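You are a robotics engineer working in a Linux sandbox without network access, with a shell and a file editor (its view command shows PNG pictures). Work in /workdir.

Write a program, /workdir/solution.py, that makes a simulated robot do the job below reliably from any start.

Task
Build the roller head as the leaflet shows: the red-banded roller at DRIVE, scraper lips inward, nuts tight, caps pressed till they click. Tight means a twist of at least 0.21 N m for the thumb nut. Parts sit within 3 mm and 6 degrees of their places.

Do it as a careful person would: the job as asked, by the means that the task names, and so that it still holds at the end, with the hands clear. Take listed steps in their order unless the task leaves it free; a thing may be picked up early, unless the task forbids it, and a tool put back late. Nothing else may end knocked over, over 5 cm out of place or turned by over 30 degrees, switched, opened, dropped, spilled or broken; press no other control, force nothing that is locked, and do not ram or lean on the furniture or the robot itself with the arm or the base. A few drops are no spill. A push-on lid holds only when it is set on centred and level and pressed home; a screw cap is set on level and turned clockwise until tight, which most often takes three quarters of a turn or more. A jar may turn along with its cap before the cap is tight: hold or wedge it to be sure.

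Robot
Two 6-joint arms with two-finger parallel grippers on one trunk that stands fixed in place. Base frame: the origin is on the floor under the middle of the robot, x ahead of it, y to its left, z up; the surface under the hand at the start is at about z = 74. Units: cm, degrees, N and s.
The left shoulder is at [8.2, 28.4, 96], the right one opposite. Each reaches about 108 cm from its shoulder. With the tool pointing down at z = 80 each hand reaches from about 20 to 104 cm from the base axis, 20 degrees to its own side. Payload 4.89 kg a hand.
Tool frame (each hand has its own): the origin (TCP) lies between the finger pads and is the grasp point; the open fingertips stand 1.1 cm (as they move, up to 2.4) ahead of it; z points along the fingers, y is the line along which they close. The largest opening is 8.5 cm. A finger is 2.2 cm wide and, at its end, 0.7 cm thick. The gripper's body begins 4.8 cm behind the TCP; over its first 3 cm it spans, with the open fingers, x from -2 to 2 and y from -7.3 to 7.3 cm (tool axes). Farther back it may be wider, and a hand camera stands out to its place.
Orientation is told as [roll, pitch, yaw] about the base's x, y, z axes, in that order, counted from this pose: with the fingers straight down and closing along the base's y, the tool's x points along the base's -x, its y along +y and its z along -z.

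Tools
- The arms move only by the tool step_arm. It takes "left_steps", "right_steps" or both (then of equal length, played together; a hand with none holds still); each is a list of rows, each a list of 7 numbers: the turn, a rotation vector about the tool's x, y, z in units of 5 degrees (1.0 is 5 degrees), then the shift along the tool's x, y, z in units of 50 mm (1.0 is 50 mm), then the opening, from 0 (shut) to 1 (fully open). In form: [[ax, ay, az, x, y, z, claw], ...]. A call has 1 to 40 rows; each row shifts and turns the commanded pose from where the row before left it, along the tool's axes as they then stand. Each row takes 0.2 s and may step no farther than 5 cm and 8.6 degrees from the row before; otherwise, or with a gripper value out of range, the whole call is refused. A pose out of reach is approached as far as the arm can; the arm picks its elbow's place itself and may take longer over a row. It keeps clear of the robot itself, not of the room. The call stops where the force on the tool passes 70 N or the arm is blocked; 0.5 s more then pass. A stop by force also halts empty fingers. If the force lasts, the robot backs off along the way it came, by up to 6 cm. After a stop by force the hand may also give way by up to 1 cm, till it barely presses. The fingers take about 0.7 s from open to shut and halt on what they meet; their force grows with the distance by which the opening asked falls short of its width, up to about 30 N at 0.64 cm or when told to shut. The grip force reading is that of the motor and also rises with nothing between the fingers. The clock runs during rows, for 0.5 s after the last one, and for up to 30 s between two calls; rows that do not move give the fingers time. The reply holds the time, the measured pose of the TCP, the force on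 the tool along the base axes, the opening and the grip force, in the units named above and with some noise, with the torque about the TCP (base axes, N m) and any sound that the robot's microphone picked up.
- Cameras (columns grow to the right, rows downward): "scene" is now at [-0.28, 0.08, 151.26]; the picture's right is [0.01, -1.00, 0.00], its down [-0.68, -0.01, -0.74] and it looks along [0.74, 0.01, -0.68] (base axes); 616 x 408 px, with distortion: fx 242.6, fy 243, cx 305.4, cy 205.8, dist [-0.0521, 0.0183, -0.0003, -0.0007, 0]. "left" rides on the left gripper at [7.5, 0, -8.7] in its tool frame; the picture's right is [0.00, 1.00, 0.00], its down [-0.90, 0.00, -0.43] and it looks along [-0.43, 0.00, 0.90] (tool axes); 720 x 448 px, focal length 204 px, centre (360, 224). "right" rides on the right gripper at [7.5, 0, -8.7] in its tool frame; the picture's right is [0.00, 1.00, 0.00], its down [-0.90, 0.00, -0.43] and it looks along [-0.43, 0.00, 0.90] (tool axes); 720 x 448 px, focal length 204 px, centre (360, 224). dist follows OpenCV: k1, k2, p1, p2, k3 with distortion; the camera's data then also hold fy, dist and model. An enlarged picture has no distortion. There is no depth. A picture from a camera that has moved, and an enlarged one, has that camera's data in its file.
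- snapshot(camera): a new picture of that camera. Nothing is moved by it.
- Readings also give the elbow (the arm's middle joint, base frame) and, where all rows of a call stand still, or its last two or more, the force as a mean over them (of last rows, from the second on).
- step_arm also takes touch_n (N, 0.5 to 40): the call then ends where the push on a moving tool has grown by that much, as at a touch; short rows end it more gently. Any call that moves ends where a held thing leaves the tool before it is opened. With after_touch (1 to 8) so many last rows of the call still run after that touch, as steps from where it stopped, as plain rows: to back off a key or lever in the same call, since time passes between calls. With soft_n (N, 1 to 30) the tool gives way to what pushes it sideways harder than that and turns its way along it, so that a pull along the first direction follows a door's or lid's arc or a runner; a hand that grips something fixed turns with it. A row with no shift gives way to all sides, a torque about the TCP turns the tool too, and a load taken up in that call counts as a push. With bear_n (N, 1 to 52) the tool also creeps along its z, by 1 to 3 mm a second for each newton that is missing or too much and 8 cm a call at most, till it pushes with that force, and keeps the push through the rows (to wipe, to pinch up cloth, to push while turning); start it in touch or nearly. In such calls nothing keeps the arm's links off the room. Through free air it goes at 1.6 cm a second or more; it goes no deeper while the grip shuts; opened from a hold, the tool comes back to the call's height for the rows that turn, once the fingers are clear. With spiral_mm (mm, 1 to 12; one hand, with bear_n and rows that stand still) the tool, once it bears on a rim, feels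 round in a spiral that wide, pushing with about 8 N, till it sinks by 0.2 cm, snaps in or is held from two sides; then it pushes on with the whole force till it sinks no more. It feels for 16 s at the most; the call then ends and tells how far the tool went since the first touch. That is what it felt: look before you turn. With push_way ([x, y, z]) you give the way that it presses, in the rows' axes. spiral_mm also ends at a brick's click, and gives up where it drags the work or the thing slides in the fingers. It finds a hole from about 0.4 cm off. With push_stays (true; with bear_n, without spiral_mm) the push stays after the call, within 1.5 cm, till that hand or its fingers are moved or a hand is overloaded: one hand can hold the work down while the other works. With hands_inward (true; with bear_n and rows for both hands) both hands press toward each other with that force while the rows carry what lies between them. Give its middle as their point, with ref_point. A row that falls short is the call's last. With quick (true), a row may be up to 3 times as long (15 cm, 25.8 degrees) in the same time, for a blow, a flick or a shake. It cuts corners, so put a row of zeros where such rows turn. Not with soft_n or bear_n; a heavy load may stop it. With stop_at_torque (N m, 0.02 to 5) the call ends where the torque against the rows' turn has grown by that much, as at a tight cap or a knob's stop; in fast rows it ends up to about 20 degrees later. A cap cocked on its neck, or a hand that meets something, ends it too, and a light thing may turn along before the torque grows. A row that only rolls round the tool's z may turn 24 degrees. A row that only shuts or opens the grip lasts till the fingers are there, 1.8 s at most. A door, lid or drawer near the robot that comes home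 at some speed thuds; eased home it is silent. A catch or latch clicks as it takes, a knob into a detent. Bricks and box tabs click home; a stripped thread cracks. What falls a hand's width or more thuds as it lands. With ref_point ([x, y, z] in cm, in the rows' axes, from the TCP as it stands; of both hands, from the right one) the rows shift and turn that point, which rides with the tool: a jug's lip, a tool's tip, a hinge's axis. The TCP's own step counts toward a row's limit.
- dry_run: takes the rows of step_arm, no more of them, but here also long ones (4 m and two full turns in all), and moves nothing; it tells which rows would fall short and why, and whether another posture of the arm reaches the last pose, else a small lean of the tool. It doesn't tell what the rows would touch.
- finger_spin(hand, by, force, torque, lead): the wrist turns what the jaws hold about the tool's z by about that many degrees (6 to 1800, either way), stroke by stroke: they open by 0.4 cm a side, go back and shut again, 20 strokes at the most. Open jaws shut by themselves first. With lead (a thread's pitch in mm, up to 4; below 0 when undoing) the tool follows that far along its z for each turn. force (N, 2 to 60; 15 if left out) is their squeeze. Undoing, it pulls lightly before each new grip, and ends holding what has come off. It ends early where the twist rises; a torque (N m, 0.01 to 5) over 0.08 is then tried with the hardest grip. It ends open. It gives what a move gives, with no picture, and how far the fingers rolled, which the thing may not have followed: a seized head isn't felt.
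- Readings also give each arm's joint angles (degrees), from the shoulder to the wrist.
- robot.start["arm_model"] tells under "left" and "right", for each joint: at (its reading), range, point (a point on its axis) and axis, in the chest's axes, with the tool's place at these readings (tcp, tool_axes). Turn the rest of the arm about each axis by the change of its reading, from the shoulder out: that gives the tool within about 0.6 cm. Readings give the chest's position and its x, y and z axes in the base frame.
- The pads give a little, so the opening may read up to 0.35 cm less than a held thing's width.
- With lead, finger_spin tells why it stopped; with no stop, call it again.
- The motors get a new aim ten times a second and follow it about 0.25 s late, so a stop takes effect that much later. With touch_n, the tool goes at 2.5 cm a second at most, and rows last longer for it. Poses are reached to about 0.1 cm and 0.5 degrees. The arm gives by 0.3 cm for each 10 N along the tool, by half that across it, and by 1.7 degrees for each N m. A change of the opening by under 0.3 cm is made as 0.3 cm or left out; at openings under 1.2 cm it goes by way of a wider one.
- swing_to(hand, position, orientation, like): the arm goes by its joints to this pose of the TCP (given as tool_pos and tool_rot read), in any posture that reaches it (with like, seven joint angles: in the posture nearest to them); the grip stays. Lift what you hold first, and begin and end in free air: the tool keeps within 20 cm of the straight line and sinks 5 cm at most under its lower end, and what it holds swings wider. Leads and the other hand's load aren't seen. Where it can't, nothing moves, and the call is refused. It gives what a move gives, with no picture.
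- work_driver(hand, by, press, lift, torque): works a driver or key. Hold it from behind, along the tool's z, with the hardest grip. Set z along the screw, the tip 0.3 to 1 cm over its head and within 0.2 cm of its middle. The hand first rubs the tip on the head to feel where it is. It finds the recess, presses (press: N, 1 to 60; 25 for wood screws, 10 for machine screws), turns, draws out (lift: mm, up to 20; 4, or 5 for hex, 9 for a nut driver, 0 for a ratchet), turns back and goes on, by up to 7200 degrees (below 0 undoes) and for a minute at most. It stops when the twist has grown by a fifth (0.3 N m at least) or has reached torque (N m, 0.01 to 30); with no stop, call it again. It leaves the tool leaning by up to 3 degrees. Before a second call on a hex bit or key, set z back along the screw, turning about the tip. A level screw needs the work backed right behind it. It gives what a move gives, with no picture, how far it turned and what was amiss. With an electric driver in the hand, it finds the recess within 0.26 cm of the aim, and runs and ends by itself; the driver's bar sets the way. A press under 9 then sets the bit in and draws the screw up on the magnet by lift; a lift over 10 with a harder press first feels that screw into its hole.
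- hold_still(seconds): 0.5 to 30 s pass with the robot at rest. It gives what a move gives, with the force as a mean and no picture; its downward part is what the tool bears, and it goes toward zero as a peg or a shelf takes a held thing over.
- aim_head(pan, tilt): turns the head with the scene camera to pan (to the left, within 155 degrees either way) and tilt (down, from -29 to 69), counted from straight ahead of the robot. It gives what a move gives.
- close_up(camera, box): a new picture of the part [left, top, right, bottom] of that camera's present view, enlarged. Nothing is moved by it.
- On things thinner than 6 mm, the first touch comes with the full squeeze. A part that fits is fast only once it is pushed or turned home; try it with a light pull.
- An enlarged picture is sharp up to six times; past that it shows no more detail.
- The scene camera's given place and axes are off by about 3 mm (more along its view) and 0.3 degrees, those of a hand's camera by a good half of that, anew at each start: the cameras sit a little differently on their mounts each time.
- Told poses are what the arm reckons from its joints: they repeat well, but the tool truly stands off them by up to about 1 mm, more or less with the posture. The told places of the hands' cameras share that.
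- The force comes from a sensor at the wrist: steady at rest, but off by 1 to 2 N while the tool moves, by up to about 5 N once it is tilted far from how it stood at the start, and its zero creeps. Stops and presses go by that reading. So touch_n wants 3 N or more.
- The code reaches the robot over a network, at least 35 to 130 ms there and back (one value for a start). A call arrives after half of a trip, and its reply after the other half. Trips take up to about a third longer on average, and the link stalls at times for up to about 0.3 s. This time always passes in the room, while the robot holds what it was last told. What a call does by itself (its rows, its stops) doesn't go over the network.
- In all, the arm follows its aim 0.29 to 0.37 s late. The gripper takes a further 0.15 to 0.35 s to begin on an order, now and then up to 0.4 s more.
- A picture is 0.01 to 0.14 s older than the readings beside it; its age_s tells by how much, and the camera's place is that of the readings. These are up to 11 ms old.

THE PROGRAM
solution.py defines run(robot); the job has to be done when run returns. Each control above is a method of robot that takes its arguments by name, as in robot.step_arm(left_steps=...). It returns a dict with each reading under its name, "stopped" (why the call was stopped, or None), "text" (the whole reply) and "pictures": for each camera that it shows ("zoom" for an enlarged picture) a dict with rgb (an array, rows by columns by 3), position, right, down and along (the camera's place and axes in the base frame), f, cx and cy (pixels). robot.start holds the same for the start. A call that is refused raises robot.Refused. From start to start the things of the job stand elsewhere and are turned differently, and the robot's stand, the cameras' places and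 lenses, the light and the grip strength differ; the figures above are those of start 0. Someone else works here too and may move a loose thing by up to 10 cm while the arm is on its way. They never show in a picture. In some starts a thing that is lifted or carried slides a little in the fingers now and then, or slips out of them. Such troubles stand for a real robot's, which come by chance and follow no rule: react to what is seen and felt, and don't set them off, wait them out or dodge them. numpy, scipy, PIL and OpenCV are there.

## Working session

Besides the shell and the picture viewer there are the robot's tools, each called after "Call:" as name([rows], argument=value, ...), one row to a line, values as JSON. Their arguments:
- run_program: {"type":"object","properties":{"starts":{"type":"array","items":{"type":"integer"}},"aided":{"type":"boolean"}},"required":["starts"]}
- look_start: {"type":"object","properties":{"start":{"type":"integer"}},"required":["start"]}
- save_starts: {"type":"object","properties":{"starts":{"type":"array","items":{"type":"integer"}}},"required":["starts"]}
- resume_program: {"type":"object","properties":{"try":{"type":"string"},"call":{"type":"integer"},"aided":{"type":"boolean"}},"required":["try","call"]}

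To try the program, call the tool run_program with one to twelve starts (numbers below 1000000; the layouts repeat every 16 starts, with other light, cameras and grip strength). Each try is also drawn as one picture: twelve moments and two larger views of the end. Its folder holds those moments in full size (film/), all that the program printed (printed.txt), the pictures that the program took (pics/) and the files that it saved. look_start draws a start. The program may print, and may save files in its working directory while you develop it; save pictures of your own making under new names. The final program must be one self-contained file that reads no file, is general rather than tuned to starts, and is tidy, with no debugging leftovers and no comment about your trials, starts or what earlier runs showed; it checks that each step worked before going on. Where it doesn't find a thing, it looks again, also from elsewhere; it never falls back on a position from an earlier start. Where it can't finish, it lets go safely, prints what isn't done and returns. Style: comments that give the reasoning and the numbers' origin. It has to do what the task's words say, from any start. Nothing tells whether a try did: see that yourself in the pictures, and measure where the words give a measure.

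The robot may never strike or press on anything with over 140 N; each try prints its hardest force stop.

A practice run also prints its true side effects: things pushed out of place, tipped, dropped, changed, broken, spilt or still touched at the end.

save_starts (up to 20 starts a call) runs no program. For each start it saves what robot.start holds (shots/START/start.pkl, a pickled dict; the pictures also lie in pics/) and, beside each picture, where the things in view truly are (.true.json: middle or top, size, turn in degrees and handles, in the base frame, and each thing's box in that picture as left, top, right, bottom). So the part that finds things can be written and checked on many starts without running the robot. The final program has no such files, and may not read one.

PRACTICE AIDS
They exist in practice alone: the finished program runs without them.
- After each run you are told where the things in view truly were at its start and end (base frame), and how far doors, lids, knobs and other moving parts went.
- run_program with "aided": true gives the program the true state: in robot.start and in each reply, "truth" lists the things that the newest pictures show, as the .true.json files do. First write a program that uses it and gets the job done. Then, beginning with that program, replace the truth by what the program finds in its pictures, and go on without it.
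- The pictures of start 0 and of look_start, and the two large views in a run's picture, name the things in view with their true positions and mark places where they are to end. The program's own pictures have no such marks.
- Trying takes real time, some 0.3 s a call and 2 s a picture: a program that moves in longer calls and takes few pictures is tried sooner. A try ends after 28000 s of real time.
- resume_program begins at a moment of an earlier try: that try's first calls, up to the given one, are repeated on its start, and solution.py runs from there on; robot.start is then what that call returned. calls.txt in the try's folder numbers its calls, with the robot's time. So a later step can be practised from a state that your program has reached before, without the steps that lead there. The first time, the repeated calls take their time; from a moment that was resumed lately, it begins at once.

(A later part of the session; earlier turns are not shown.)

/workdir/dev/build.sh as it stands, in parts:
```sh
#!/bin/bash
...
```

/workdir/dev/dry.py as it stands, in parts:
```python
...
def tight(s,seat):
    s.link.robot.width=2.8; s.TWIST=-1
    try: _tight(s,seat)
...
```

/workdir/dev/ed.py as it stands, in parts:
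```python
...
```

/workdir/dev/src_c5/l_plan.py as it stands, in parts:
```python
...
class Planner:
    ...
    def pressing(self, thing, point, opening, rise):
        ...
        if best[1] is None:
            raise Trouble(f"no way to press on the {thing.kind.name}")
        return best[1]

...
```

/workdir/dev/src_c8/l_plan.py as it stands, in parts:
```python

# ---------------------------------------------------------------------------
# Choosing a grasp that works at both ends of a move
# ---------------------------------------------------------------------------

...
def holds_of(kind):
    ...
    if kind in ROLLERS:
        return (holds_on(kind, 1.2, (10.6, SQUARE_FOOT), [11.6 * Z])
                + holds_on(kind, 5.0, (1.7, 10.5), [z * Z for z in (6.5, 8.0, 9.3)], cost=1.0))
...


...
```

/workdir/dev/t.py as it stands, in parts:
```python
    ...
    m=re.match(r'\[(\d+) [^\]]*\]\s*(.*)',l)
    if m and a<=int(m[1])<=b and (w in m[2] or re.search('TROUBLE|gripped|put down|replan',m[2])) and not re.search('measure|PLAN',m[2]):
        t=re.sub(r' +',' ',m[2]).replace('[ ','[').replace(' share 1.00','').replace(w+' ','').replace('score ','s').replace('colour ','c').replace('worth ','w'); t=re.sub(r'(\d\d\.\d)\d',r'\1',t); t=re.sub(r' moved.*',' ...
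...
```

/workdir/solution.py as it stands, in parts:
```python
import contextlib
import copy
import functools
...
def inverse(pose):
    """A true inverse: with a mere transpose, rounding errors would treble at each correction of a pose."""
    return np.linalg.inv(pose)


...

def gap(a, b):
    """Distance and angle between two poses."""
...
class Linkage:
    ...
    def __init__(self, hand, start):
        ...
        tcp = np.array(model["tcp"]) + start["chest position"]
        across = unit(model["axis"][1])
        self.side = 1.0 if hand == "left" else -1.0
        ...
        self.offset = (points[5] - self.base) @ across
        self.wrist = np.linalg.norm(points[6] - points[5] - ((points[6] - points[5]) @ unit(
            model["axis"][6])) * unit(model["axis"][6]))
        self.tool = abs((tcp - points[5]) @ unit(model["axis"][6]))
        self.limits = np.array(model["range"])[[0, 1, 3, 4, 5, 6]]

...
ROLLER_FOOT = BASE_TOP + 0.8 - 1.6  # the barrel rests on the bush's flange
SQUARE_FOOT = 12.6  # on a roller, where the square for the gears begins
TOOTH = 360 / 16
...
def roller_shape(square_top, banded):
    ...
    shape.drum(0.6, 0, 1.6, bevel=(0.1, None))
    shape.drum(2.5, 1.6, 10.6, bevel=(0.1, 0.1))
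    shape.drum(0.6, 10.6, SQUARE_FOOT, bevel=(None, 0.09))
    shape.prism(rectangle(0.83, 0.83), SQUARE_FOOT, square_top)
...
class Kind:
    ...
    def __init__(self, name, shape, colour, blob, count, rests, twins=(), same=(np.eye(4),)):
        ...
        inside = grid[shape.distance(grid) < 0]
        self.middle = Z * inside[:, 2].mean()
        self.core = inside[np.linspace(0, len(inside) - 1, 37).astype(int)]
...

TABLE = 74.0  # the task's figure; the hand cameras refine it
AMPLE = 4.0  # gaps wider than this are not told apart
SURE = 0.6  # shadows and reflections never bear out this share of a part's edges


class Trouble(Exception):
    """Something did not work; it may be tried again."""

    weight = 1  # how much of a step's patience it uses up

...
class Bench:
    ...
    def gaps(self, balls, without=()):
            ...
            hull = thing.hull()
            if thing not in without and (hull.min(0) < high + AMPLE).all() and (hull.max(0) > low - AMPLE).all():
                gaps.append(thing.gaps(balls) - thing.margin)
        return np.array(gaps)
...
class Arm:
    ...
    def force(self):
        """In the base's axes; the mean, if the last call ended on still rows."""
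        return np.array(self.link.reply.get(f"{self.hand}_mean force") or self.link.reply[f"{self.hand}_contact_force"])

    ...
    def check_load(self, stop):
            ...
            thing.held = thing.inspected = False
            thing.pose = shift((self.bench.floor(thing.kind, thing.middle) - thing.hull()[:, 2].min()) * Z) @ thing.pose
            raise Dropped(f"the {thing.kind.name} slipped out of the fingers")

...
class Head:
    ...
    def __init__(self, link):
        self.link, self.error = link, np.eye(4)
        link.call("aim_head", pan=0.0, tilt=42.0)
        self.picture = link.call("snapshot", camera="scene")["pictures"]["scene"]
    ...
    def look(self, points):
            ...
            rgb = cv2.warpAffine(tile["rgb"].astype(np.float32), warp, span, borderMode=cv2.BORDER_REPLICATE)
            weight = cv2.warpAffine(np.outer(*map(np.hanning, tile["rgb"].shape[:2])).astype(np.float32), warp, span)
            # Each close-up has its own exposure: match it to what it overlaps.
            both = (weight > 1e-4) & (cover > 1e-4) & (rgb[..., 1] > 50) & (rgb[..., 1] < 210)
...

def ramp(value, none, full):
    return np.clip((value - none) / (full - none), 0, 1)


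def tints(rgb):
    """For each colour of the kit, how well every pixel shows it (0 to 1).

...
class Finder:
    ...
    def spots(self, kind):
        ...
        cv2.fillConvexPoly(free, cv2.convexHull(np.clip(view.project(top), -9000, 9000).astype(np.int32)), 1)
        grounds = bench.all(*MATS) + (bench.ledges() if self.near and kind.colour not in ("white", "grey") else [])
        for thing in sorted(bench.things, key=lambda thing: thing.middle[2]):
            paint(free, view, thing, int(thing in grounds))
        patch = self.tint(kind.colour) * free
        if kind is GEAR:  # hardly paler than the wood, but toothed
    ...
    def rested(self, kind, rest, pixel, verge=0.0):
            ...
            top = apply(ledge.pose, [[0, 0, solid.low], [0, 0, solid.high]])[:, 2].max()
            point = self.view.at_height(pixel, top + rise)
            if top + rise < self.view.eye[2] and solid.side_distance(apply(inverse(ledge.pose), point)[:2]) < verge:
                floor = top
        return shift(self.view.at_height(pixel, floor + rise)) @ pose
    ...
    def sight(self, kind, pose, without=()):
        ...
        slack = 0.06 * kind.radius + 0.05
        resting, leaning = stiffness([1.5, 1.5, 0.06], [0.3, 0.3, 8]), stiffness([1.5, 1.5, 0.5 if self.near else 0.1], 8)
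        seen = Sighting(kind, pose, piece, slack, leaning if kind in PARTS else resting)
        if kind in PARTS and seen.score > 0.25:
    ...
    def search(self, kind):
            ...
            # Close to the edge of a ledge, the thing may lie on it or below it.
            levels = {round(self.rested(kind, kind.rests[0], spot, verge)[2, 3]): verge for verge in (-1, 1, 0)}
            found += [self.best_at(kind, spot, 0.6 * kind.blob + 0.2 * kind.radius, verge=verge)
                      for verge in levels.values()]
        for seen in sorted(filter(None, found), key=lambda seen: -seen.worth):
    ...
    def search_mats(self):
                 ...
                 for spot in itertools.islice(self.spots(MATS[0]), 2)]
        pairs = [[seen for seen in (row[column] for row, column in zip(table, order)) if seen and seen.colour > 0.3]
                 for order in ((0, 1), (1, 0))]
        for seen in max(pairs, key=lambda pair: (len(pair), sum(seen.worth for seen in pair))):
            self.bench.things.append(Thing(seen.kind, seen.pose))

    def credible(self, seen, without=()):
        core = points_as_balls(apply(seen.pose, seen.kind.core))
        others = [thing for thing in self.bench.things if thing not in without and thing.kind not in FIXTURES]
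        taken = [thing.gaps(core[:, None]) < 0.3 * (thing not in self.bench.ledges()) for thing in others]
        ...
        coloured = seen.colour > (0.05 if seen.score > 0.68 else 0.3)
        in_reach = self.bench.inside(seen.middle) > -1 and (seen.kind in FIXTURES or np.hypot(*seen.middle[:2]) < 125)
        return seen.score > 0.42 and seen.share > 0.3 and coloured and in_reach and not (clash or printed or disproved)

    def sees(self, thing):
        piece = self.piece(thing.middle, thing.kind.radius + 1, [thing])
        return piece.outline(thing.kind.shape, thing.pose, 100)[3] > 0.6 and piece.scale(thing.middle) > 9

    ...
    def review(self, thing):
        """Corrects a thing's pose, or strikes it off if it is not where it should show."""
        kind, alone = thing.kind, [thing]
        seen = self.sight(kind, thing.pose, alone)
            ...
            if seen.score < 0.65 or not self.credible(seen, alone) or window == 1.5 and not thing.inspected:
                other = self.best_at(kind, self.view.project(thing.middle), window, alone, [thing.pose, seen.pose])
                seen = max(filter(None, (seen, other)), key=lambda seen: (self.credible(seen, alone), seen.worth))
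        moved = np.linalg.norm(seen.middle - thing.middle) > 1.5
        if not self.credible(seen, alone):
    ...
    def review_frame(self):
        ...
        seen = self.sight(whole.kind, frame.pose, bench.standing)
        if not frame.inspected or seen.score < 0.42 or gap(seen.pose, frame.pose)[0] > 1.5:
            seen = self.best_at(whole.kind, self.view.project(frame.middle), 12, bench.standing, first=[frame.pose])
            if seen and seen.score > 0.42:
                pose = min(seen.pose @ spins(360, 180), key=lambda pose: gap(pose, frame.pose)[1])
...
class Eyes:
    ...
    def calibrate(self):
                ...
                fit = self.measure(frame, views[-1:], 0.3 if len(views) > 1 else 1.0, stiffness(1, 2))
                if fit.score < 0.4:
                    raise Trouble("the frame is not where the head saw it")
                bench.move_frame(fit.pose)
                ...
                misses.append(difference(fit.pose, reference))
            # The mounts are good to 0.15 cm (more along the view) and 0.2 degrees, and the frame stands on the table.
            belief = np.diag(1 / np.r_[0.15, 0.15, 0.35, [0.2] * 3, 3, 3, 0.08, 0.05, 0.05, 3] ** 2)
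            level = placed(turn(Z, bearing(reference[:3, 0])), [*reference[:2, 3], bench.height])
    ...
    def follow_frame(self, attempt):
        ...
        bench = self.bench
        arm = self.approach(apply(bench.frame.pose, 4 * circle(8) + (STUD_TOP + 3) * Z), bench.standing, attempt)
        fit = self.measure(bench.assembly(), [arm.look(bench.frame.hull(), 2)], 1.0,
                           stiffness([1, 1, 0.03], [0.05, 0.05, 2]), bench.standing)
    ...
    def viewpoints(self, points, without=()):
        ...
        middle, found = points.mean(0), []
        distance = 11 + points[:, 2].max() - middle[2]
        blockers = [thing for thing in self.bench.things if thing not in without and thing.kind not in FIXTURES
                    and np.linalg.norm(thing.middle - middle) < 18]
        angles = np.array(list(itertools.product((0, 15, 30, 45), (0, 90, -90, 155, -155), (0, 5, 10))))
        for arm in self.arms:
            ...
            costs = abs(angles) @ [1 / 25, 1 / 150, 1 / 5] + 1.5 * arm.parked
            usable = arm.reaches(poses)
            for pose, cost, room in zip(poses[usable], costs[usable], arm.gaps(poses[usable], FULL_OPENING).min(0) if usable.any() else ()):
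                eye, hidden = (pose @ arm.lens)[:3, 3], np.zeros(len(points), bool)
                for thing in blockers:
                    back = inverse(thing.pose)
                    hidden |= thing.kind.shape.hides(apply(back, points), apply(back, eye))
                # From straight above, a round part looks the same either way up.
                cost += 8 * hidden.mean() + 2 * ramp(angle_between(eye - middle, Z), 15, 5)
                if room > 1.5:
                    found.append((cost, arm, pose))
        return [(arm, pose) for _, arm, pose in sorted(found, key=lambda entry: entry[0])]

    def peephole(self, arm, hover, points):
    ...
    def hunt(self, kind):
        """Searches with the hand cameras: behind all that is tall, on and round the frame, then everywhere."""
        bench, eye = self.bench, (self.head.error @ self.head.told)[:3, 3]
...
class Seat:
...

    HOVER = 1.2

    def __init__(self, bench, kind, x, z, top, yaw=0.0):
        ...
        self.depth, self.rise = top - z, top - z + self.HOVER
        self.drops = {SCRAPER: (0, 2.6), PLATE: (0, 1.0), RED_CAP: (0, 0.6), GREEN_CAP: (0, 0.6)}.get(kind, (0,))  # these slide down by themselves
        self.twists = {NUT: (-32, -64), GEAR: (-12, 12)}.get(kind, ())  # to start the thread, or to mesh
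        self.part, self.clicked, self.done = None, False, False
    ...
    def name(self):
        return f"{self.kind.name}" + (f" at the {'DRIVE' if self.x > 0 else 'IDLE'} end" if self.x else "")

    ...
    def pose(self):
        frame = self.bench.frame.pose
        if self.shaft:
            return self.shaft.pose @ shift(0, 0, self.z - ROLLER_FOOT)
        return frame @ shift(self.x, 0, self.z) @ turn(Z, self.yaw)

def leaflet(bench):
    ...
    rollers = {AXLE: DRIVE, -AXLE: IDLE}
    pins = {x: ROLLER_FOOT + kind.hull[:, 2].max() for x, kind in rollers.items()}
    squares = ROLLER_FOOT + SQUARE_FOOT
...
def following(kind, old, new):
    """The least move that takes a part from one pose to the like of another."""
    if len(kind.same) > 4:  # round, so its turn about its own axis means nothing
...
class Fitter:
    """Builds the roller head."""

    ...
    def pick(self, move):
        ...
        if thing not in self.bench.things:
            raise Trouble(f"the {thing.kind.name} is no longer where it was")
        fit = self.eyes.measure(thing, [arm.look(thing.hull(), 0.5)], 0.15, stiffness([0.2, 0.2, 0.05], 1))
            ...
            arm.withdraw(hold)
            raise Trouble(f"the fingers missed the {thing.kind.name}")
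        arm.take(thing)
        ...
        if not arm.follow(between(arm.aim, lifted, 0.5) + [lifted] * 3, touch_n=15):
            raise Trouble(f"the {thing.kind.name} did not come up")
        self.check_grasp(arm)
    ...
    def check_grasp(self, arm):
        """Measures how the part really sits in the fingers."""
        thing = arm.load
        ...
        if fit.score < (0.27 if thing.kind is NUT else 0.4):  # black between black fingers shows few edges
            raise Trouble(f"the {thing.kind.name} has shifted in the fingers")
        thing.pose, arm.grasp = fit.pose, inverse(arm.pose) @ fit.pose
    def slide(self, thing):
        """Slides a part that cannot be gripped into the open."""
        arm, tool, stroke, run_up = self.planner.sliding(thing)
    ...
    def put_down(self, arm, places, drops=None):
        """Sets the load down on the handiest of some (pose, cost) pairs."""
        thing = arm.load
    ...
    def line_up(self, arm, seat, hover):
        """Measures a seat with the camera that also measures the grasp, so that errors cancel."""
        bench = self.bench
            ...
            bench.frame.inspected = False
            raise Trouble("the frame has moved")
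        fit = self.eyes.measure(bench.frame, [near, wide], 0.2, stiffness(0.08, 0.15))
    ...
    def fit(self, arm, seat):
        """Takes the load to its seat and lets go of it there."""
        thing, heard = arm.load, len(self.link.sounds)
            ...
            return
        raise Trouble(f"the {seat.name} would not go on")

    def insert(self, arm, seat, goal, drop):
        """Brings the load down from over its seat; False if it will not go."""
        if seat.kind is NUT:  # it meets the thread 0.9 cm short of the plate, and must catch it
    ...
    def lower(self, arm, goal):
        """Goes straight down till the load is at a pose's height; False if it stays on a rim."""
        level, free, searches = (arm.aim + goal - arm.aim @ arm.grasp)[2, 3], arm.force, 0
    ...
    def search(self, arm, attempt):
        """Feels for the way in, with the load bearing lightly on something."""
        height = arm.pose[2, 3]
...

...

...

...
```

```bash
cd /workdir; export OPENBLAS_NUM_THREADS=1; cp dev/l_plan_new.py src/l_plan.py; cat > src/n_work.py <<'E'


# ---------------------------------------------------------------------------
# Handling the parts
# ---------------------------------------------------------------------------

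GIVE = 0.015  # cm that the arm yields sideways to each newton (the robot's own figure)


def following(kind, old, new):
    """The least move that takes a part from one pose to the like of another."""
    if len(kind.same) > 4:  # round, so its turn about its own axis means nothing
        axes = turn_onto(old[:3, 2], new[:3, 2])
        return shift(apply(new, kind.middle)) @ axes @ shift(-apply(old, kind.middle))
    return min(new @ kind.same, key=lambda pose: gap(pose, old)[1]) @ inverse(old)


class Screwing:
    """Runs a nut down stroke by stroke, about its own axis however the tool has to lean."""

    TIGHT = 0.25  # N m: the 0.21 asked for, and more than the 0.03 by which a reading scatters
    AIM = 0.3  # N m: about what the pads can give before they slip

    def __init__(self, eyes, nut, arm, hold, bearings):
        self.eyes, self.nut, self.arm, self.hold, self.bearings = eyes, nut, arm, hold, bearings
        self.twists = [0, 0]

    @property
    def twist(self):
        """The greatest twist that two readings bear out; one alone may be a jolt."""
        return sorted(self.twists)[-2]

    def tool(self, angle):
        return shift(self.nut.pose[:3, 3]) @ turn(Z, angle) @ self.hold.pose

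    def descent(self, angle):
        """How the nut has gone down its thread when a stroke has come to this bearing."""
        return PITCH * (angle - self.bearings[0]) / 360 * Z

    def measure(self, spread):
        """Corrects the nut's place; False if it does not show there."""
        nut = self.nut
        fit = self.eyes.measure(nut, [self.arm.look(nut.hull(), 0.5)], 0.2, stiffness(spread, 0.5))
        nut.pose = placed(nut.pose, fit.pose[:3, 3])
        return fit.score > FAINT

    def spin(self, stop):
        """One quick stroke: whether it met a torque of stop, and the bearing that it reached."""
        arm = self.arm
        free = arm.follow([shift(self.descent(angle)) @ self.tool(angle) for angle in self.bearings],
                          stop_at_torque=stop)
        reached = min(self.bearings, key=lambda angle: gap(self.tool(angle), arm.aim)[1])
        arm.wait(3)
        return not free, reached

    def heave(self, force, torque):
        """Turns by steps of 2 degrees and reads the twist, from the readings with open fingers.

        A torque stop would come late and then turn back.  Gives the same as spin.
        """
        arm, first = self.arm, len(self.twists)
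        for reached in np.arange(self.bearings[0], self.bearings[-1], -2)[1:14]:
            arm.follow([self.tool(reached)] * 3)
            lever = (arm.pose[:3, 3] - self.nut.pose[:3, 3]) / 100
            self.twists.append((arm.torque - torque + np.cross(lever, arm.force - force))[2])
            if self.twist > self.AIM:
                break
        LOG("  twists", np.array(self.twists[first:]))
        return max(self.twists[first:]) > 0.1, reached

    def run(self):
        """Starts and ends with the open fingers round the nut."""
        arm, hold, bearings = self.arm, self.hold, self.bearings
        snug, stop, heaves = False, 0.12, 0
        for _ in range(int(3600 / np.ptp(bearings)) + 12):  # ten turns, where the thread needs about six
            arm.wait(2)
            force, torque = arm.force, arm.torque
            arm.open_to(0)
            if abs(arm.opening - hold.width) > 0.4:
                return
            if snug:
                snug, reached = self.heave(force, torque)
                heaves += snug
                if not snug:  # the stop was false: the reading also changes as a leaning tool goes round
                    stop = min(stop + 0.04, 0.24)
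            else:
                snug, reached = self.spin(stop)
            held = arm.force
            arm.open_to(hold.opening)
            if self.twist > self.AIM or heaves > 3:
                return
            arm.wait(2)
            LOG("  stroke", snug, bearings[0] - reached, "force", held - arm.force, "high", round(self.nut.pose[2, 3], 2))
            # The sideways pull tells how far the axis was missed; half of that is made good.
            missed = GIVE * (held - arm.force) * [1, 1, 0]
            self.nut.pose = shift(missed / 2 + self.descent(reached)) @ self.nut.pose
            arm.follow([self.tool(angle) for angle in bearings[::-1] if angle > reached]
                       + [self.tool(bearings[0])] * 3)
            if not self.measure([0.002, 0.002, 0.1]):  # only its height is taken from the picture
                return
            arm.line(self.tool(bearings[0]))


class Fitter:
    """Builds the roller head."""

    HOME = 0.25  # a part counts as home within this, a little under the 3 mm asked for

    def __init__(self, robot):
        self.link, self.bench = Link(robot), Bench()
        self.arms = [Arm(self.link, hand, self.bench) for hand in HANDS]
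        self.eyes = Eyes(self.link, self.bench, self.arms)
        self.planner = Planner(self.bench, self.arms)
        self.steps = leaflet(self.bench)

    # ----- taking a part -----

    def pick(self, move):
        """Takes a part up; False if, seen from near, it lies so that the move needs planning anew."""
        arm, thing, hold, planned = move.arm, move.thing, move.hold, move.thing.pose
        back = shift(0, 0, -hold.standoff)
        self.eyes.make_way(arm)
        wide = round(min(hold.opening + 2, FULL_OPENING), 1)  # so that the fingers hide less
        arm.spread(wide if arm.gaps([move.pick @ back], wide).min() > 1 else hold.opening)
        arm.travel(move.pick @ back)
        # Anything may have been moved meanwhile, the part or what lies round it.
        self.eyes.glance(arm, thing.middle)
        if thing not in self.bench.things:
            raise Trouble(f"the {thing.kind.name} is no longer where it was")
        view = arm.look(thing.hull(), 0.5)
        thing.pose = self.eyes.measure(thing, [view], 0.15, stiffness([0.2, 0.2, 0.05], 1)).pose
        tool = following(thing.kind, planned, thing.pose) @ move.pick
        distance, angle = gap(tool, move.pick)
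        room = arm.gaps(between(tool @ back, tool, 1), hold.opening, [thing]).min()
        if distance > 1 or angle > 6 or room < -0.08:  # the neighbours' margins cover that much
            LOG("  replan", distance, angle)
            return False
        arm.open_to(hold.opening)
        arm.settle(tool @ back)
        arm.line(tool, 0.5, touch_n=6)
        arm.wait(2)
        LOG("  at", difference(arm.pose, tool) * [10, 10, 10, 1, 1, 1])
        if gap(arm.pose, tool)[0] < 0.3:
            arm.open_to(0)
        LOG("  gripped", arm.opening, hold.width, arm.force, self.link.reply[f"{arm.hand}_grip_force"])
        if not -0.5 < arm.opening - hold.width < 0.3:  # the pads give by up to 0.35 cm
            thing.inspected = False
            arm.withdraw(hold)
            raise Trouble(f"the fingers missed the {thing.kind.name}")
        arm.take(thing)
        up = shift(move.start.rise * Z) @ arm.aim
        if not arm.follow(between(arm.aim, up, 0.5) + [up] * 3, touch_n=15):
            raise Trouble(f"the {thing.kind.name} did not come up")
        self.check_grasp(arm)
        return True

    def check_grasp(self, arm):
        """Measures how the part really sits in the fingers."""
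        thing, shape = arm.load, arm.load.kind.shape
        fit = self.eyes.measure(thing, [arm.look(thing.hull(), 0.5)], 0.3, stiffness(0.3, 3))
        if fit.score < 0.55:
            # Between flat pads it can only have slid along them or swung about the closing line.
            pads, view = arm.pose @ shift(0, 0, fingertip(arm.opening) - 0.8), arm.look(thing.hull(), 2)
            slips = itertools.product((0, -0.7, 0.7), (0, -0.7, 0.7), range(-45, 46, 15))
            guesses = [pads @ shift(x, 0, z) @ turn(Y, swing) @ inverse(pads) @ thing.pose
                       for x, z, swing in slips]
            guesses = [Fit(shape, guess, [view], 0.35, stiffness(0.4, 8), 200).pose for guess in guesses]
            guesses.sort(key=lambda pose: -view.agreement(shape, pose))
            rival = max((Fit(shape, guess, [view], 0.1, stiffness(0.2, 3)) for guess in guesses[:6]),
                        key=lambda fit: fit.score)
            fit = rival if rival.score > fit.score + 0.1 else fit
            LOG("    regrasp", fit.score, difference(fit.pose, thing.pose))
        if fit.score < (FAINT if thing.kind is NUT else SHOWN):
            raise Trouble(f"the {thing.kind.name} has shifted in the fingers")
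        thing.pose, arm.grasp = fit.pose, inverse(arm.pose) @ fit.pose

    def slide(self, thing):
        """Slides a part that cannot be gripped into the open."""
        arm, tool, stroke, run_up = self.planner.sliding(thing)
        LOG("DRAG", thing.kind.name, arm.hand, tool[:3, 3], tool[:3, 2], stroke, run_up)
        way, above = unit(stroke), shift((1.5 + np.ptp(thing.hull()[:, 2]) * (run_up > 0)) * Z)
        thing.slid.append((thing.middle, way))
        self.eyes.make_way(arm)
        arm.spread(0)
        arm.travel(above @ tool)
        arm.settle(above @ tool)
        arm.line(tool, 0.2, touch_n=4)
        path = [arm.aim] * 3 + between(arm.aim, shift(stroke) @ arm.aim, 0.2)
        if run_up:
            arm.follow(path, touch_n=8)  # less than it takes to shift the frame
        else:  # the pads are rubber and the table is smooth, so a light push takes the part along
            arm.follow(path, bear_n=6, push_way=(-tool[2, :3]).tolist())
        moved = max((arm.pose - tool)[:3, 3] @ way - run_up, 0)
        thing.pose, thing.inspected = shift(moved * way) @ thing.pose, False
        arm.line(shift(1.5 * Z - 0.5 * way) @ arm.aim, 0.5, touch_n=10)

    # ----- putting it down -----

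    def put_down(self, arm, places, drops=None):
        """Sets the load down on the handiest of some (pose, cost) pairs."""
        thing = arm.load
        goal, drop = self.planner.landing(arm, places, drops=drops)
        arm.travel(shift(Planner.LIFT * Z) @ goal @ inverse(arm.grasp))
        with contextlib.suppress(Trouble):  # if it cannot be seen, the touch still finds the floor
            self.check_grasp(arm)
        tool = shift(drop * Z) @ goal @ inverse(arm.grasp)
        arm.settle(shift((Planner.LIFT - drop) * Z) @ tool)
        arm.line(shift(-0.15 * (drop == 0) * Z) @ tool, 0.2, touch_n=4)
        arm.wait(2)
        LOG("  put down", drop, difference(arm.pose, tool) * [10, 10, 10, 1, 1, 1], arm.force)
        arm.withdraw(arm.hold)
        thing.pose, thing.inspected = thing.kind.upright(goal), False

    def line_up(self, arm, seat, hover):
        """Measures a seat with the camera that also measures the grasp, so that errors cancel."""
        bench, steady = self.bench, stiffness(0.08, 0.15)
        mouth = np.concatenate([apply(seat.pose(), 0.7 * circle(8) + height * Z)
                                for height in (seat.depth, seat.depth - 1.5)])
        arm.travel(self.eyes.peephole(arm, hover, mouth))
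        self.check_grasp(arm)
        near, wide = arm.look(mouth, 1.5), arm.look(bench.frame.hull())
        if self.eyes.measure(bench.assembly(), [wide], 0.2, steady, bench.standing).score < SHOWN:
            bench.frame.inspected = False
            raise Trouble("the frame has moved")
        fit = self.eyes.measure(bench.frame, [near, wide], 0.2, steady)
        if fit.score > 0.45:  # else too little of it shows to better what is known
            bench.move_frame(fit.pose)
        if seat.shaft:  # it may turn and lean, but stays in its lower bush
            seat.shaft.pose = self.eyes.measure(seat.shaft, [near], 0.1, stiffness(0.02, [0.3, 0.3, 5])).pose

    def fit(self, arm, seat):
        """Takes the load to its seat and lets go of it there."""
        thing, heard, above = arm.load, len(self.link.sounds), shift(seat.rise * Z)
        for _ in range(3):
            goal, drop = self.planner.landing(arm, [(seat.pose(), 0)], seat)
            self.line_up(arm, seat, self.planner.hover(arm, above @ goal))
            goal = following(thing.kind, goal, seat.pose()) @ goal
            arm.travel(self.planner.hover(arm, above @ goal))
            hold = arm.hold
            with contextlib.suppress(Dropped):  # from here it may well drop into place
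                for _ in range(3):  # till it no longer slides in the fingers
                    before = arm.grasp
                    self.check_grasp(arm)
                    arm.settle(self.planner.hover(arm, above @ goal))
                    if gap(before, arm.grasp)[0] < 0.15:
                        break
                hover = arm.aim
                if not self.insert(arm, seat, goal, drop):
                    arm.line(placed(arm.aim, [*arm.aim[:2, 3], hover[2, 3]]), 0.5)
                    self.check_grasp(arm)
                    continue
            landed = thing.kind.upright(thing.pose)
            arm.withdraw(hold)
            if seat.kind is GEAR:  # how its teeth stand matters to the other gear
                thing.pose = placed(landed, goal[:3, 3])
            else:
                thing.pose = following(thing.kind, landed, seat.pose()) @ landed
            seat.part, thing.built = thing, True
            seat.clicked = "snap" in self.link.sounds[heard:]
            self.check_seat(arm, seat)
            return
        raise Trouble(f"the {seat.name} would not go on")

    def insert(self, arm, seat, goal, drop):
        """Brings the load down from over its seat; False if it will not go."""
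        if seat.kind is NUT:  # it meets the thread 0.9 cm short of the plate, and must catch it
            if not self.lower(arm, shift(0.95 * Z) @ goal):
                return False
            arm.follow([turn_about(goal[:3, 3], Z, -angle) @ arm.aim for angle in range(8, 65, 8)])
            return True
        mates = [gear for gear in self.bench.all(GEAR) if gear.built]
        if seat.kind is GEAR and mates:  # on its square but over the other gear, turn teeth to gaps
            if not self.lower(arm, shift(1.7 * Z) @ goal):
                return False
            line = bearing(mates[0].middle - goal[:3, 3])
            phase = 2 * line + TOOTH / 2 - bearing(mates[0].pose[:3, 0]) - bearing(goal[:3, 0])
            twist = turn_about(goal[:3, 3], Z, wrap(phase, TOOTH))
            LOG("  mesh", wrap(phase, TOOTH))
            arm.line(twist @ arm.aim, swing=3)
            arm.wait(3)
            seat.shaft.pose = twist @ seat.shaft.pose
        return self.lower(arm, shift(drop * Z) @ goal)

    def lower(self, arm, goal):
        """Goes straight down till the load is at a pose's height; False if it stays on a rim."""
        level, free, searches = (arm.aim + goal - arm.aim @ arm.grasp)[2, 3], arm.force, 0
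        # No rim is met this near the end; what a firm push leaves of it is pressed home later.
        within = {NUT: 0.22, PLATE: 1.2, SCRAPER: 1.2}.get(arm.load.kind, 0.45)
        for _ in range(12):
            # Aiming 0.3 cm too deep presses it home with about 7 N, as the arm gives.
            arm.line(placed(arm.aim, [*arm.aim[:2, 3], level - 0.3]), 0.25, touch_n=7)
            arm.wait(3)
            felt, short = arm.force - free, arm.pose[2, 3] - level
            LOG("  lowered", difference(arm.pose @ arm.grasp, goal) * [10, 10, 10, 1, 1, 1], felt, arm.torque, bool(self.link.reply["stopped"]))
            if short < (within if searches else 0.22):
                return True
            if np.linalg.norm(felt[:2]) > 2.5:  # more than the sensor's error: its guide pulls it aside
                arm.line(shift(GIVE * felt * [1, 1, 0]) @ arm.aim)
                arm.wait(2)
            elif searches < 4:
                self.search(arm, searches)
                searches += 1
            else:
                break
        return False

    @staticmethod
    def search(arm, attempt):
        """Feels for the way in, with the load bearing lightly on something."""
        height = arm.pose[2, 3]
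        LOG("  SEARCH", attempt)
        if attempt == 0:  # a firmer push, of about 15 N more, for a part that only rubs
            arm.line(shift(-0.45 * Z) @ arm.aim, 0.15)
        elif arm.load.kind in (GEAR, SPROCKET) and attempt != 2:  # corners of a square, or teeth
            pressed = shift(-0.15 * Z) @ arm.aim
            for angle in np.array([1, 2, -1, -2, -3, 3, 4, -4, 0]) * attempt ** 0.5:
                arm.follow([turn_about(arm.load.pose[:3, 3], Z, angle) @ pressed] * 3)
                if arm.pose[2, 3] < height - 0.12:
                    break
        else:
            arm.follow([arm.aim] * 2, bear_n=10, spiral_mm=2 + attempt, push_way=(-arm.pose[2, :3]).tolist())

    def check_seat(self, arm, seat):
        """Looks whether a part is in its seat, and how far it has yet to go down."""
        thing, view = seat.part, arm.look(apply(seat.pose(), seat.kind.hull), 1.0)
        seated, fits = placed(thing.pose, seat.pose()[:3, 3]), []
        for height in np.arange(0.8 * (seat.kind is NUT), seat.depth + 0.5, 0.5):
            thing.pose = shift(height * Z) @ seated
            fits.append(self.eyes.measure(thing, [view], 0.25, stiffness([0.1, 0.1, 0.25], 3)))
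            if fits[-1].score > SURE:
                break
        fit = max(fits, key=lambda fit: fit.score)
        off, tilt = fit.pose[:3, 3] - seated[:3, 3], angle_between(fit.pose[:3, 2], seated[:3, 2])
        if fit.score < 0.35 or np.linalg.norm(off[:2]) > 0.3 or tilt > 6:  # the task's 3 mm and 6 degrees
            seat.vacate()
            thing.pose, thing.inspected = seated, False
            raise Trouble(f"the {seat.name} is not in its place")
        thing.pose = fit.pose if seat.kind in (GEAR, NUT) or off[2] > self.HOME else seated
        seat.done = off[2] < self.HOME and seat.kind is not NUT and (seat.clicked or seat.kind not in CAPS)
        LOG("  seat", seat.name, off * 10, seat.done)

    # ----- making it fast -----

    def press(self, seat):
        """Presses a part home with the fingertips: shut on a cap, else astride its shaft or stud."""
        thing, heard = seat.part, len(self.link.sounds)
        opening = 0.0 if seat.kind in (*CAPS, PLATE) else 1.4
        top = apply(seat.pose(), Z * (BARREL_TOP if seat.kind in ROLLERS else seat.kind.height))
        rise = max(thing.pose[2, 3] - seat.pose()[2, 3], seat.depth) + 1.5
        ways = self.planner.pressings(top, opening, rise, [thing])
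        if not ways:
            raise Trouble(f"no way to press on the {thing.kind.name}")
        _, arm, tool = ways[0]
        self.eyes.make_way(arm)
        arm.spread(opening)
        arm.travel(shift(rise * Z) @ tool)
        arm.settle(shift(rise * Z) @ tool)
        for force in (15, 32) if seat.kind in CAPS else (15,):  # push fits take 30 N at the most
            arm.line(shift(-1.6 * Z) @ tool, 0.15, touch_n=force)
            LOG("  pressed", difference(arm.pose, tool)[:3] * 10, arm.force, self.link.sounds[heard:])
            seat.clicked = "snap" in self.link.sounds[heard:]
            if seat.clicked:
                break
        arm.line(shift(rise * Z) @ tool, 1.0)
        arm.spread(5)
        self.check_seat(arm, seat)
        if not seat.done:
            if thing.pose[2, 3] - seat.pose()[2, 3] > self.HOME:  # it has caught on something: off again
                seat.vacate()
            raise Trouble(f"the {seat.name} did not go home")

    def tighten(self, seat):
        nut = seat.part
        arm, hold, bearings = self.planner.stroke(nut, seat)
        LOG("STROKES", arm.hand, angle_between(hold.pose[:3, 2], -Z), hold.cost, bearings[[0, -1]])
        screwing, back = Screwing(self.eyes, nut, arm, hold, bearings), shift(0, 0, -hold.standoff)
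        self.eyes.make_way(arm)
        arm.spread(hold.opening)
        arm.travel(screwing.tool(bearings[0]) @ back)
        if not screwing.measure(0.1):
            self.check_seat(arm, seat)
        arm.settle(screwing.tool(bearings[0]) @ back)
        arm.line(screwing.tool(bearings[0]), 0.5, touch_n=6)
        screwing.run()
        arm.withdraw(hold)
        LOG("  tight", sorted(screwing.twists)[-3:], nut.pose[2, 3] - seat.pose()[2, 3])
        # A crossed thread is stiff too, so the nut must also be seen to be down on the plate.
        seat.done = screwing.twist > Screwing.TIGHT and nut.pose[2, 3] - seat.pose()[2, 3] < 0.3
        if not seat.done:
            raise Trouble(f"the {seat.name} is not tight")

    # ----- the whole job -----

    def advance(self, seats, attempt):
        """Does the next thing that these seats of one step call for."""
        started = [seat for seat in seats if seat.part]
        if started:
            (self.tighten if started[0].kind is NUT else self.press)(started[0])
            return
        things, strays = self.eyes.find(seats[0].kind), self.bench.strays()
        for seat, thing in itertools.product(seats, strays):
            if seat.holds(thing):
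                seat.part, thing.built = thing, True
                return
        # What has fallen on the frame comes first, or it would be built in.
        things = [thing for thing in strays if thing in things] or strays or things
        wanted = [seat for seat in seats if seat.kind is things[0].kind]
        move = self.planner.next_move(things, wanted) if wanted else self.planner.clearing(things[0])
        if not move and all(thing.inspected for thing in things):
            move = self.planner.unblocking(things)
        thing = move.thing if move else min(things, key=lambda thing: thing.inspected)
        if move: LOG("MOVE" if thing.inspected else "PLAN", thing.kind.name, move.arm.hand, move.seat and move.seat.name, round(move.cost, 1), "lean", round(angle_between(move.pick[:3, 2], -Z)))  # DEV
        if not thing.inspected:
            self.eyes.confirm(thing, attempt)
        elif not move:
            believed = thing.middle
            self.eyes.confirm(thing, attempt)  # it may only seem to lie badly
            if thing.inspected and np.linalg.norm(thing.middle - believed) < 0.5:
                self.slide(thing)
        else:
            self.carry_out(move)

    def carry_out(self, move):
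        try:
            if not self.pick(move):
                return
            if move.seat:
                self.fit(move.arm, move.seat)
            else:
                self.put_down(move.arm, [(move.end.pose, 0)])
        except Trouble:
            move.thing.failed.append(move.hold)
            raise

    def recover(self):
        """Frees the hands and takes them out of the way."""
        for arm in self.arms:
            with contextlib.suppress(Dropped):
                arm.escape()
                if arm.load:
                    self.put_down(arm, self.planner.refuges(arm), (0, 0.4, 1, 2, 3))
            arm.park()

    def work(self, seats):
        """Keeps at one step till it is done; False if it will not be."""
        patience, failed = 16, False
        for attempt in range(40):
            try:
                if failed:
                    self.recover()
                    self.eyes.survey()
                frame, = self.eyes.find(FRAME)
                if not self.eyes.calibrated:
                    self.eyes.calibrate()
                elif failed or not frame.inspected:  # a mishap may have nudged it
                    self.eyes.follow_frame(attempt)
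                failed = False
                self.arms[0].wait(1); CHECKPOINT(self)  # DEV
                self.advance([seat for seat in seats if not seat.done], attempt)
            except Exception as trouble:  # whatever it was, the hands must be got clear
                LOG("TROUBLE", trouble, "" if isinstance(trouble, Trouble) else _tb.format_exc())
                print(f"Setback: {trouble}.")
                patience, failed = patience - getattr(trouble, "weight", 1), True
            if patience <= 0 or all(seat.done for seat in seats):
                break
        return all(seat.done for seat in seats)

    def finish(self):
        """Leaves the hands empty and clear, whatever has happened."""
        for attempt in range(4):
            with contextlib.suppress(Exception):
                for arm in self.arms:
                    if arm.load and attempt > 1:  # no place was found for it: down till it rests
                        arm.line(placed(arm.aim, [*arm.aim[:2, 3], self.bench.height]), 0.5, touch_n=5)
                        arm.withdraw(arm.hold)
                self.recover()
                return

    def build(self):
        for seats in self.steps:  # each rests on the one before, so a failed step ends the job
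            if not all(seat.done for seat in seats) and not self.work(seats):
                break
        self.finish()
        undone = [seat.name for seats in self.steps for seat in seats if not seat.done]
        print(f"Not done: {', '.join(undone)}." if undone else "The roller head is built.")


def run(robot):
    if fitter := RESUMED(): return fitter.build()  # DEV
    Fitter(robot).build()
E
python - <<'E'
exec(open('dev/ed.py').read())
sub('a_geom','import contextlib\n','''"""Builds the roller head of the leaflet from its loose parts.

Every thing is a small model of edges and solids.  The head camera finds the things by their
colour, and the hand cameras measure them from near by fitting the edges to close-ups.  A grasp
is chosen so that it suits both the place where a part lies and its seat; if none does, the
part is set down on the way.  Seat and grasp are measured again just before a part goes on, and
it goes on by touch.  Each part is then looked at, each nut's twist is read, and each cap must
be heard to click.  After any setback the hands are freed and the table is looked over anew.

Lengths are in cm, angles in degrees, forces in N.
"""

import contextlib
''')
sub('a_geom','''# ---------------------------------------------------------------------------
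# Poses: 4 x 4 matrices in cm, angles in degrees''','''
# ---------------------------------------------------------------------------
# Poses, as 4 x 4 matrices''')
sub('a_geom','"""A true inverse: with a mere transpose, rounding errors would treble at each correction of a pose."""','"""A true inverse: with a transpose, rounding errors would grow at each correction of a pose."""')
sub('a_geom','''def gap(a, b):''','''def ramp(value, none, full):
    """0 at none, rising evenly to 1 at full."""
    return np.clip((value - none) / (full - none), 0, 1)


def gap(a, b):''')
sub('j_find','''def ramp(value, none, full):
    return np.clip((value - none) / (full - none), 0, 1)


''','')
sub('b_kin','''        self.wrist = np.linalg.norm(points[6] - points[5] - ((points[6] - points[5]) @ unit(
            model["axis"][6])) * unit(model["axis"][6]))
        self.tool = abs((tcp - points[5]) @ unit(model["axis"][6]))
        self.limits = np.array(model["range"])[[0, 1, 3, 4, 5, 6]]''','''        self.wrist = np.linalg.norm(np.cross(points[6] - points[5], along))
        self.tool = abs((tcp - points[5]) @ along)
        self.limits = np.array(model["range"])[[0, 1, 3, 4, 5, 6]]  # the model's third joint is fixed''')
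sub('b_kin','across = unit(model["axis"][1])','across, along = unit(model["axis"][1]), unit(model["axis"][6])')
sub('d_parts','SQUARE_FOOT = 12.6  # on a roller, where the square for the gears begins','BARREL_TOP, SQUARE_FOOT = 10.6, 12.6  # on a roller; the square is for the gears')
sub('d_parts','shape.drum(2.5, 1.6, 10.6,','shape.drum(2.5, 1.6, BARREL_TOP,')
sub('d_parts','shape.drum(0.6, 10.6, SQUARE_FOOT','shape.drum(0.6, BARREL_TOP, SQUARE_FOOT')
sub('l_plan','(10.6, SQUARE_FOOT)','(BARREL_TOP, SQUARE_FOOT)')
sub('d_parts','        self.middle = Z * inside[:, 2].mean()','        self.height, self.middle = high[2], Z * inside[:, 2].mean()')
sub('m_seats','ROLLER_FOOT + kind.hull[:, 2].max()','ROLLER_FOOT + kind.height')
sub('m_seats','''        self.drops = {SCRAPER: (0, 2.6), PLATE: (0, 1.0), RED_CAP: (0, 0.6), GREEN_CAP: (0, 0.6)}.get(kind, (0,))  # these slide down by themselves
''','''        # These kinds, once on their guides, slide so far down by themselves if the fingers lack room.
        self.drops = {SCRAPER: (0, 2.6), PLATE: (0, 1.0), **dict.fromkeys(CAPS, (0, 0.6))}.get(kind, (0,))
''')
sub('m_seats','    HOVER = 1.2\n','    HOVER = 1.2  # how far over its guide a part is lined up\n')
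sub('m_seats','''        return f"{self.kind.name}" + (''','''        return self.kind.name + (''')
sub('m_seats','''        frame = self.bench.frame.pose
        if self.shaft:
            return self.shaft.pose @ shift(0, 0, self.z - ROLLER_FOOT)
        return frame @ shift''','''        if self.shaft:
            return self.shaft.pose @ shift(0, 0, self.z - ROLLER_FOOT)
        return self.bench.frame.pose @ shift''')
sub('g_bench','''TABLE = 74.0  # the task's figure; the hand cameras refine it
AMPLE = 4.0  # gaps wider than this are not told apart
SURE = 0.6  # shadows and reflections never bear out this share of a part's edges
''','''TABLE = 74.0  # the task's figure
AMPLE = 4.0  # gaps wider than this are not told apart

# Shares of a model's edges that a picture has to bear out.  A true match has 0.6 to 0.9.
SURE = 0.6  # more than shadows and reflections give
FOUND = 0.42  # worth a closer look
SHOWN = 0.4  # for a thing that is expected in that very place
FAINT = 0.28  # the same for a black nut between black fingers
''')
sub('g_bench','''            if thing not in without and (hull.min(0) < high + AMPLE).all() and (hull.max(0) > low - AMPLE).all():
''','''            near = (hull.min(0) < high + AMPLE).all() and (hull.max(0) > low - AMPLE).all()
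            if near and thing not in without:
''')
sub('h_arm','''        return np.array(self.link.reply.get(f"{self.hand}_mean force") or self.link.reply[f"{self.hand}_contact_force"])''','''        reply = self.link.reply
        return np.array(reply.get(f"{self.hand}_mean force") or reply[f"{self.hand}_contact_force"])''')
sub('h_arm','''            thing.pose = shift((self.bench.floor(thing.kind, thing.middle) - thing.hull()[:, 2].min()) * Z) @ thing.pose
''','''            fall = thing.hull()[:, 2].min() - self.bench.floor(thing.kind, thing.middle)
            thing.pose = shift(-fall * Z) @ thing.pose
''')
sub('i_head','''            weight = cv2.warpAffine(np.outer(*map(np.hanning, tile["rgb"].shape[:2])).astype(np.float32), warp, span)
''','''            window = np.outer(*map(np.hanning, tile["rgb"].shape[:2]))
            weight = cv2.warpAffine(window.astype(np.float32), warp, span)
''')
sub('i_head','tilt=42.0)','tilt=42.0)  # down at the middle of the arms\' reach')
sub('j_find','''        grounds = bench.all(*MATS) + (bench.ledges() if self.near and kind.colour not in ("white", "grey") else [])
''','''        grounds = bench.all(*MATS)
        if self.near and kind.colour not in ("white", "grey"):  # the ledges themselves are grey
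            grounds += bench.ledges()
''')
sub('j_find','''            point = self.view.at_height(pixel, top + rise)
            if top + rise < self.view.eye[2] and solid.side_distance(apply(inverse(ledge.pose), point)[:2]) < verge:
''','''            point = apply(inverse(ledge.pose), self.view.at_height(pixel, top + rise))
            if top + rise < self.view.eye[2] and solid.side_distance(point[:2]) < verge:
''')
sub('j_find','''        resting, leaning = stiffness([1.5, 1.5, 0.06], [0.3, 0.3, 8]), stiffness([1.5, 1.5, 0.5 if self.near else 0.1], 8)
''','''        resting = stiffness([1.5, 1.5, 0.06], [0.3, 0.3, 8])
        leaning = stiffness([1.5, 1.5, 0.5 if self.near else 0.1], 8)  # the head cannot tell heights
''')
sub('j_find','''            levels = {round(self.rested(kind, kind.rests[0], spot, verge)[2, 3]): verge for verge in (-1, 1, 0)}
''','''            levels = {round(self.rested(kind, kind.rests[0], spot, verge)[2, 3]): verge
                      for verge in (-1, 1, 0)}
''')
sub('j_find','''        pairs = [[seen for seen in (row[column] for row, column in zip(table, order)) if seen and seen.colour > 0.3]
                 for order in ((0, 1), (1, 0))]
''','''        pairs = [[row[column] for row, column in zip(table, order)] for order in ((0, 1), (1, 0))]
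        pairs = [[seen for seen in pair if seen and seen.colour > 0.3] for pair in pairs]
''')
sub('j_find','''        in_reach = self.bench.inside(seen.middle) > -1 and (seen.kind in FIXTURES or np.hypot(*seen.middle[:2]) < 125)
        return seen.score > 0.42 and seen.share > 0.3 and coloured and in_reach and not (clash or printed or disproved)
''','''        in_reach = seen.kind in FIXTURES or np.hypot(*seen.middle[:2]) < 125
        return (seen.score > FOUND and seen.share > 0.3 and coloured and in_reach
                and self.bench.inside(seen.middle) > -1 and not (clash or printed or disproved))
''')
sub('j_find','''    def credible(self, seen, without=()):
''','''    def credible(self, seen, without=()):
        """Whether a sighting is good enough, and possible beside all that is known."""
''')
sub('j_find','''    def sees(self, thing):
''','''    def sees(self, thing):
        """Whether enough of a thing would show here, and large enough, to be missed."""
''')
sub('j_find','''                other = self.best_at(kind, self.view.project(thing.middle), window, alone, [thing.pose, seen.pose])
                seen = max(filter(None, (seen, other)), key=lambda seen: (self.credible(seen, alone), seen.worth))
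''','''                other = self.best_at(kind, pixel, window, alone, [thing.pose, seen.pose])
                seen = max(filter(None, (seen, other)),
                           key=lambda seen: (self.credible(seen, alone), seen.worth))
''')
sub('j_find','kind, alone = thing.kind, [thing]','kind, alone, pixel = thing.kind, [thing], self.view.project(thing.middle)')
sub('j_find','''seen.score < 0.42 or gap(seen.pose, frame.pose)[0] > 1.5:
            seen = self.best_at(whole.kind, self.view.project(frame.middle), 12, bench.standing, first=[frame.pose])
            if seen and seen.score > 0.42:''','''seen.score < FOUND or gap(seen.pose, frame.pose)[0] > 1.5:
            # Someone may move a thing by 10 cm, so it is sought a little farther than that.
            seen = self.best_at(whole.kind, self.view.project(frame.middle), 12, bench.standing, [frame.pose])
            if seen and seen.score > FOUND:''')
sub('k_eyes','''            # The mounts are good to 0.15 cm (more along the view) and 0.2 degrees, and the frame stands on the table.
''','''            # The mounts are good to 0.15 cm (more along the view) and 0.2 degrees, the robot's
            # own figures; and the frame stands level on the table.
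''')
sub('k_eyes','''        arm = self.approach(apply(bench.frame.pose, 4 * circle(8) + (STUD_TOP + 3) * Z), bench.standing, attempt)
''','''        top = apply(bench.frame.pose, 4 * circle(8) + (STUD_TOP + 3) * Z)
        arm = self.approach(top, bench.standing, attempt)
''')
btw('k_eyes','''        blockers = [thing for thing in self.bench.things if thing not in without and thing.kind not in FIXTURES''','''        angles = np.array''','''        blockers = [thing for thing in self.bench.all(FRAME, *PARTS)
                    if thing not in without and np.linalg.norm(thing.middle - middle) < 18]
''')
btw('k_eyes','''            usable = arm.reaches(poses)
            for pose, cost, room in zip''','''        return [(arm, pose) for _, arm, pose in sorted(found''','''            usable = arm.reaches(poses)
            if usable.any():
                usable[usable] = arm.gaps(poses[usable], FULL_OPENING).min(0) > 1.5
            for pose, cost in zip(poses[usable], costs[usable]):
                eye, hidden = (pose @ arm.lens)[:3, 3], np.zeros(len(points), bool)
                for thing in blockers:
                    back = inverse(thing.pose)
                    hidden |= thing.kind.shape.hides(apply(back, points), apply(back, eye))
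                # From straight above, a round part looks the same either way up.
                plumb = ramp(angle_between(eye - middle, Z), 15, 5)
                found.append((cost + 8 * hidden.mean() + 2 * plumb, arm, pose))
''')
sub('k_eyes','"""Searches with the hand cameras: behind all that is tall, on and round the frame, then everywhere."""','"""Searches from near: behind all that is tall, on and round the frame, then everywhere."""')
sub('k_eyes','''                if fit.score < 0.4:
                    raise''','''                if fit.score < SHOWN:
                    raise''')
sub('k_eyes','''        if fit.score < 0.4:
            raise''','''        if fit.score < SHOWN:
            raise''')
sub('k_eyes','''        distance = 11 + points[:, 2].max() - middle[2]''','''        distance = 11 + points[:, 2].max() - middle[2]  # the open fingers then leave 10 cm in sight''')
s=open('dev/dry.py').read().replace('s.TWIST=-1','Screwing.AIM=-1'); open('dev/dry.py','w').write(s)
E
python dev/dry.py 0 1 12 13 14 > dev/dry_after.txt; diff <(sed 's/cpu[0-9]*//' dev/dry_before.txt) <(sed 's/cpu[0-9]*//' dev/dry_after.txt); dev/build.sh final; awk 'length>110' solution.py; grep -n "^$" solution.py | awk -F: 'NR>2 && $1==a+1 && a==b+1 {print "triple blank at",$1} {b=a;a=$1}'; grep -n -B3 "^# -----------" solution.py | grep -v "^[0-9]*[-:]#" | head -70
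```

```text
2859 solution.py
triple blank at 1413
triple blank at 1668
triple blank at 2390
21-from scipy.spatial.transform import Rotation
22-
23-
--
122-    return np.stack([np.cos(angles), np.sin(angles), 0 * angles], 1)
123-
124-
--
199-        return inside & (joints[..., 2] > 14) & (abs(joints[..., 4] - 90) < 68)
200-
201-
--
396-        return points, tangents
397-
398-
--
609-PARTS = (PLATE, DRIVE, IDLE, SCRAPER, GEAR, SPROCKET, BUSH, NUT, RED_CAP, GREEN_CAP)  # large first
610-
611-
--
797-        return True
798-
799-
--
877-    return np.concatenate([centres, radii[..., None]], -1).astype(np.float32)
878-
879-
--
1034-            thing.pose = change @ thing.pose
1035-
1036-
--
1355-        return View(canvas / np.maximum(cover, 1e-12)[..., None] / np.mean(gains), pose, self.FOCAL, -low)
1356-
1357-
--
1870-        return unused
1871-
1872-
--
--
2322-            raise Trouble("no room to turn the nut")
2323-        return best[1]
2324-
--
2388-
2389-
2390-
```

```bash
cd /workdir; python - <<'E'
import glob
fs=sorted(glob.glob('src/*.py'))
for i,f in enumerate(fs):
    s=open(f).read().strip('\n')+'\n'
    open(f,'w').write(s+('\n\n' if i<len(fs)-1 else ''))
E
dev/build.sh final; grep -n "^$" solution.py | awk -F: 'NR>2 && $1==a+1 && a==b+1 {print "triple blank at",$1} {b=a;a=$1}'; sed -n 1405,1416p solution.py; python - <<'E'
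import ast,re
src=open('/workdir/solution.py').read(); tree=ast.parse(src)
names=[n.name for n in ast.walk(tree) if isinstance(n,(ast.FunctionDef,ast.ClassDef))]
names+=[t.id for n in tree.body if isinstance(n,ast.Assign) for x in n.targets for t in ast.walk(x) if isinstance(t,ast.Name)]
names+=[n.attr for n in ast.walk(tree) if isinstance(n,ast.Attribute) and isinstance(n.ctx,ast.Store)]
print('once',[n for n in set(names) if len(re.findall(r'\b'+n+r'\b',src))<2])
loads={n.attr for n in ast.walk(tree) if isinstance(n,ast.Attribute) and isinstance(n.ctx,ast.Load)}
print('attr never read',{n.attr for n in ast.walk(tree) if isinstance(n,ast.Attribute) and isinstance(n.ctx,ast.Store)}-loads)
for fn in ast.walk(tree):
    if isinstance(fn,ast.FunctionDef):
        st={n.id for n in ast.walk(fn) if isinstance(n,ast.Name) and isinstance(n.ctx,ast.Store)}|{a.arg for a in fn.args.args}
        ld={n.id for n in ast.walk(fn) if isinstance(n,ast.Name) and isinstance(n.ctx,ast.Load)}
        if st-ld-{'_','self'}: print(fn.name,st-ld-{'_'})
import builtins,symtable
g=set(dir(builtins))|{s.get_name() for s in symtable.symtable(src,'s','exec').get_symbols() if s.is_assigned() or s.is_imported() or s.is_namespace()}
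def walk(t):
    for s in t.get_symbols():
        if s.is_global() and s.get_name() not in g: print('undefined',t.get_name(),s.get_name())
    for c in t.get_children(): walk(c)
walk(symtable.symtable(src,'s','exec'))
E
```

```text
2858 solution.py
triple blank at 1413
            best = max((pose for pose in poses if apply(pose, kind.hull)[:, 2].min() > floor),
                       key=lambda pose: view.agreement(kind.shape, pose))
            if best is not fit.pose:
                fit = Fit(kind.shape, best, [view], 2 / view.scale(best[:3, 3]), belief)
        super().__init__(kind, kind.upright(fit.pose), score=fit.score)
        self.share, self.worth, self.colour = fit.share, view.agreement(kind.shape, fit.pose), 1.0



class Finder:
    """Looks for things in one picture: from the head, or from a hand that is near some focus."""

once []
attr never read set()
```

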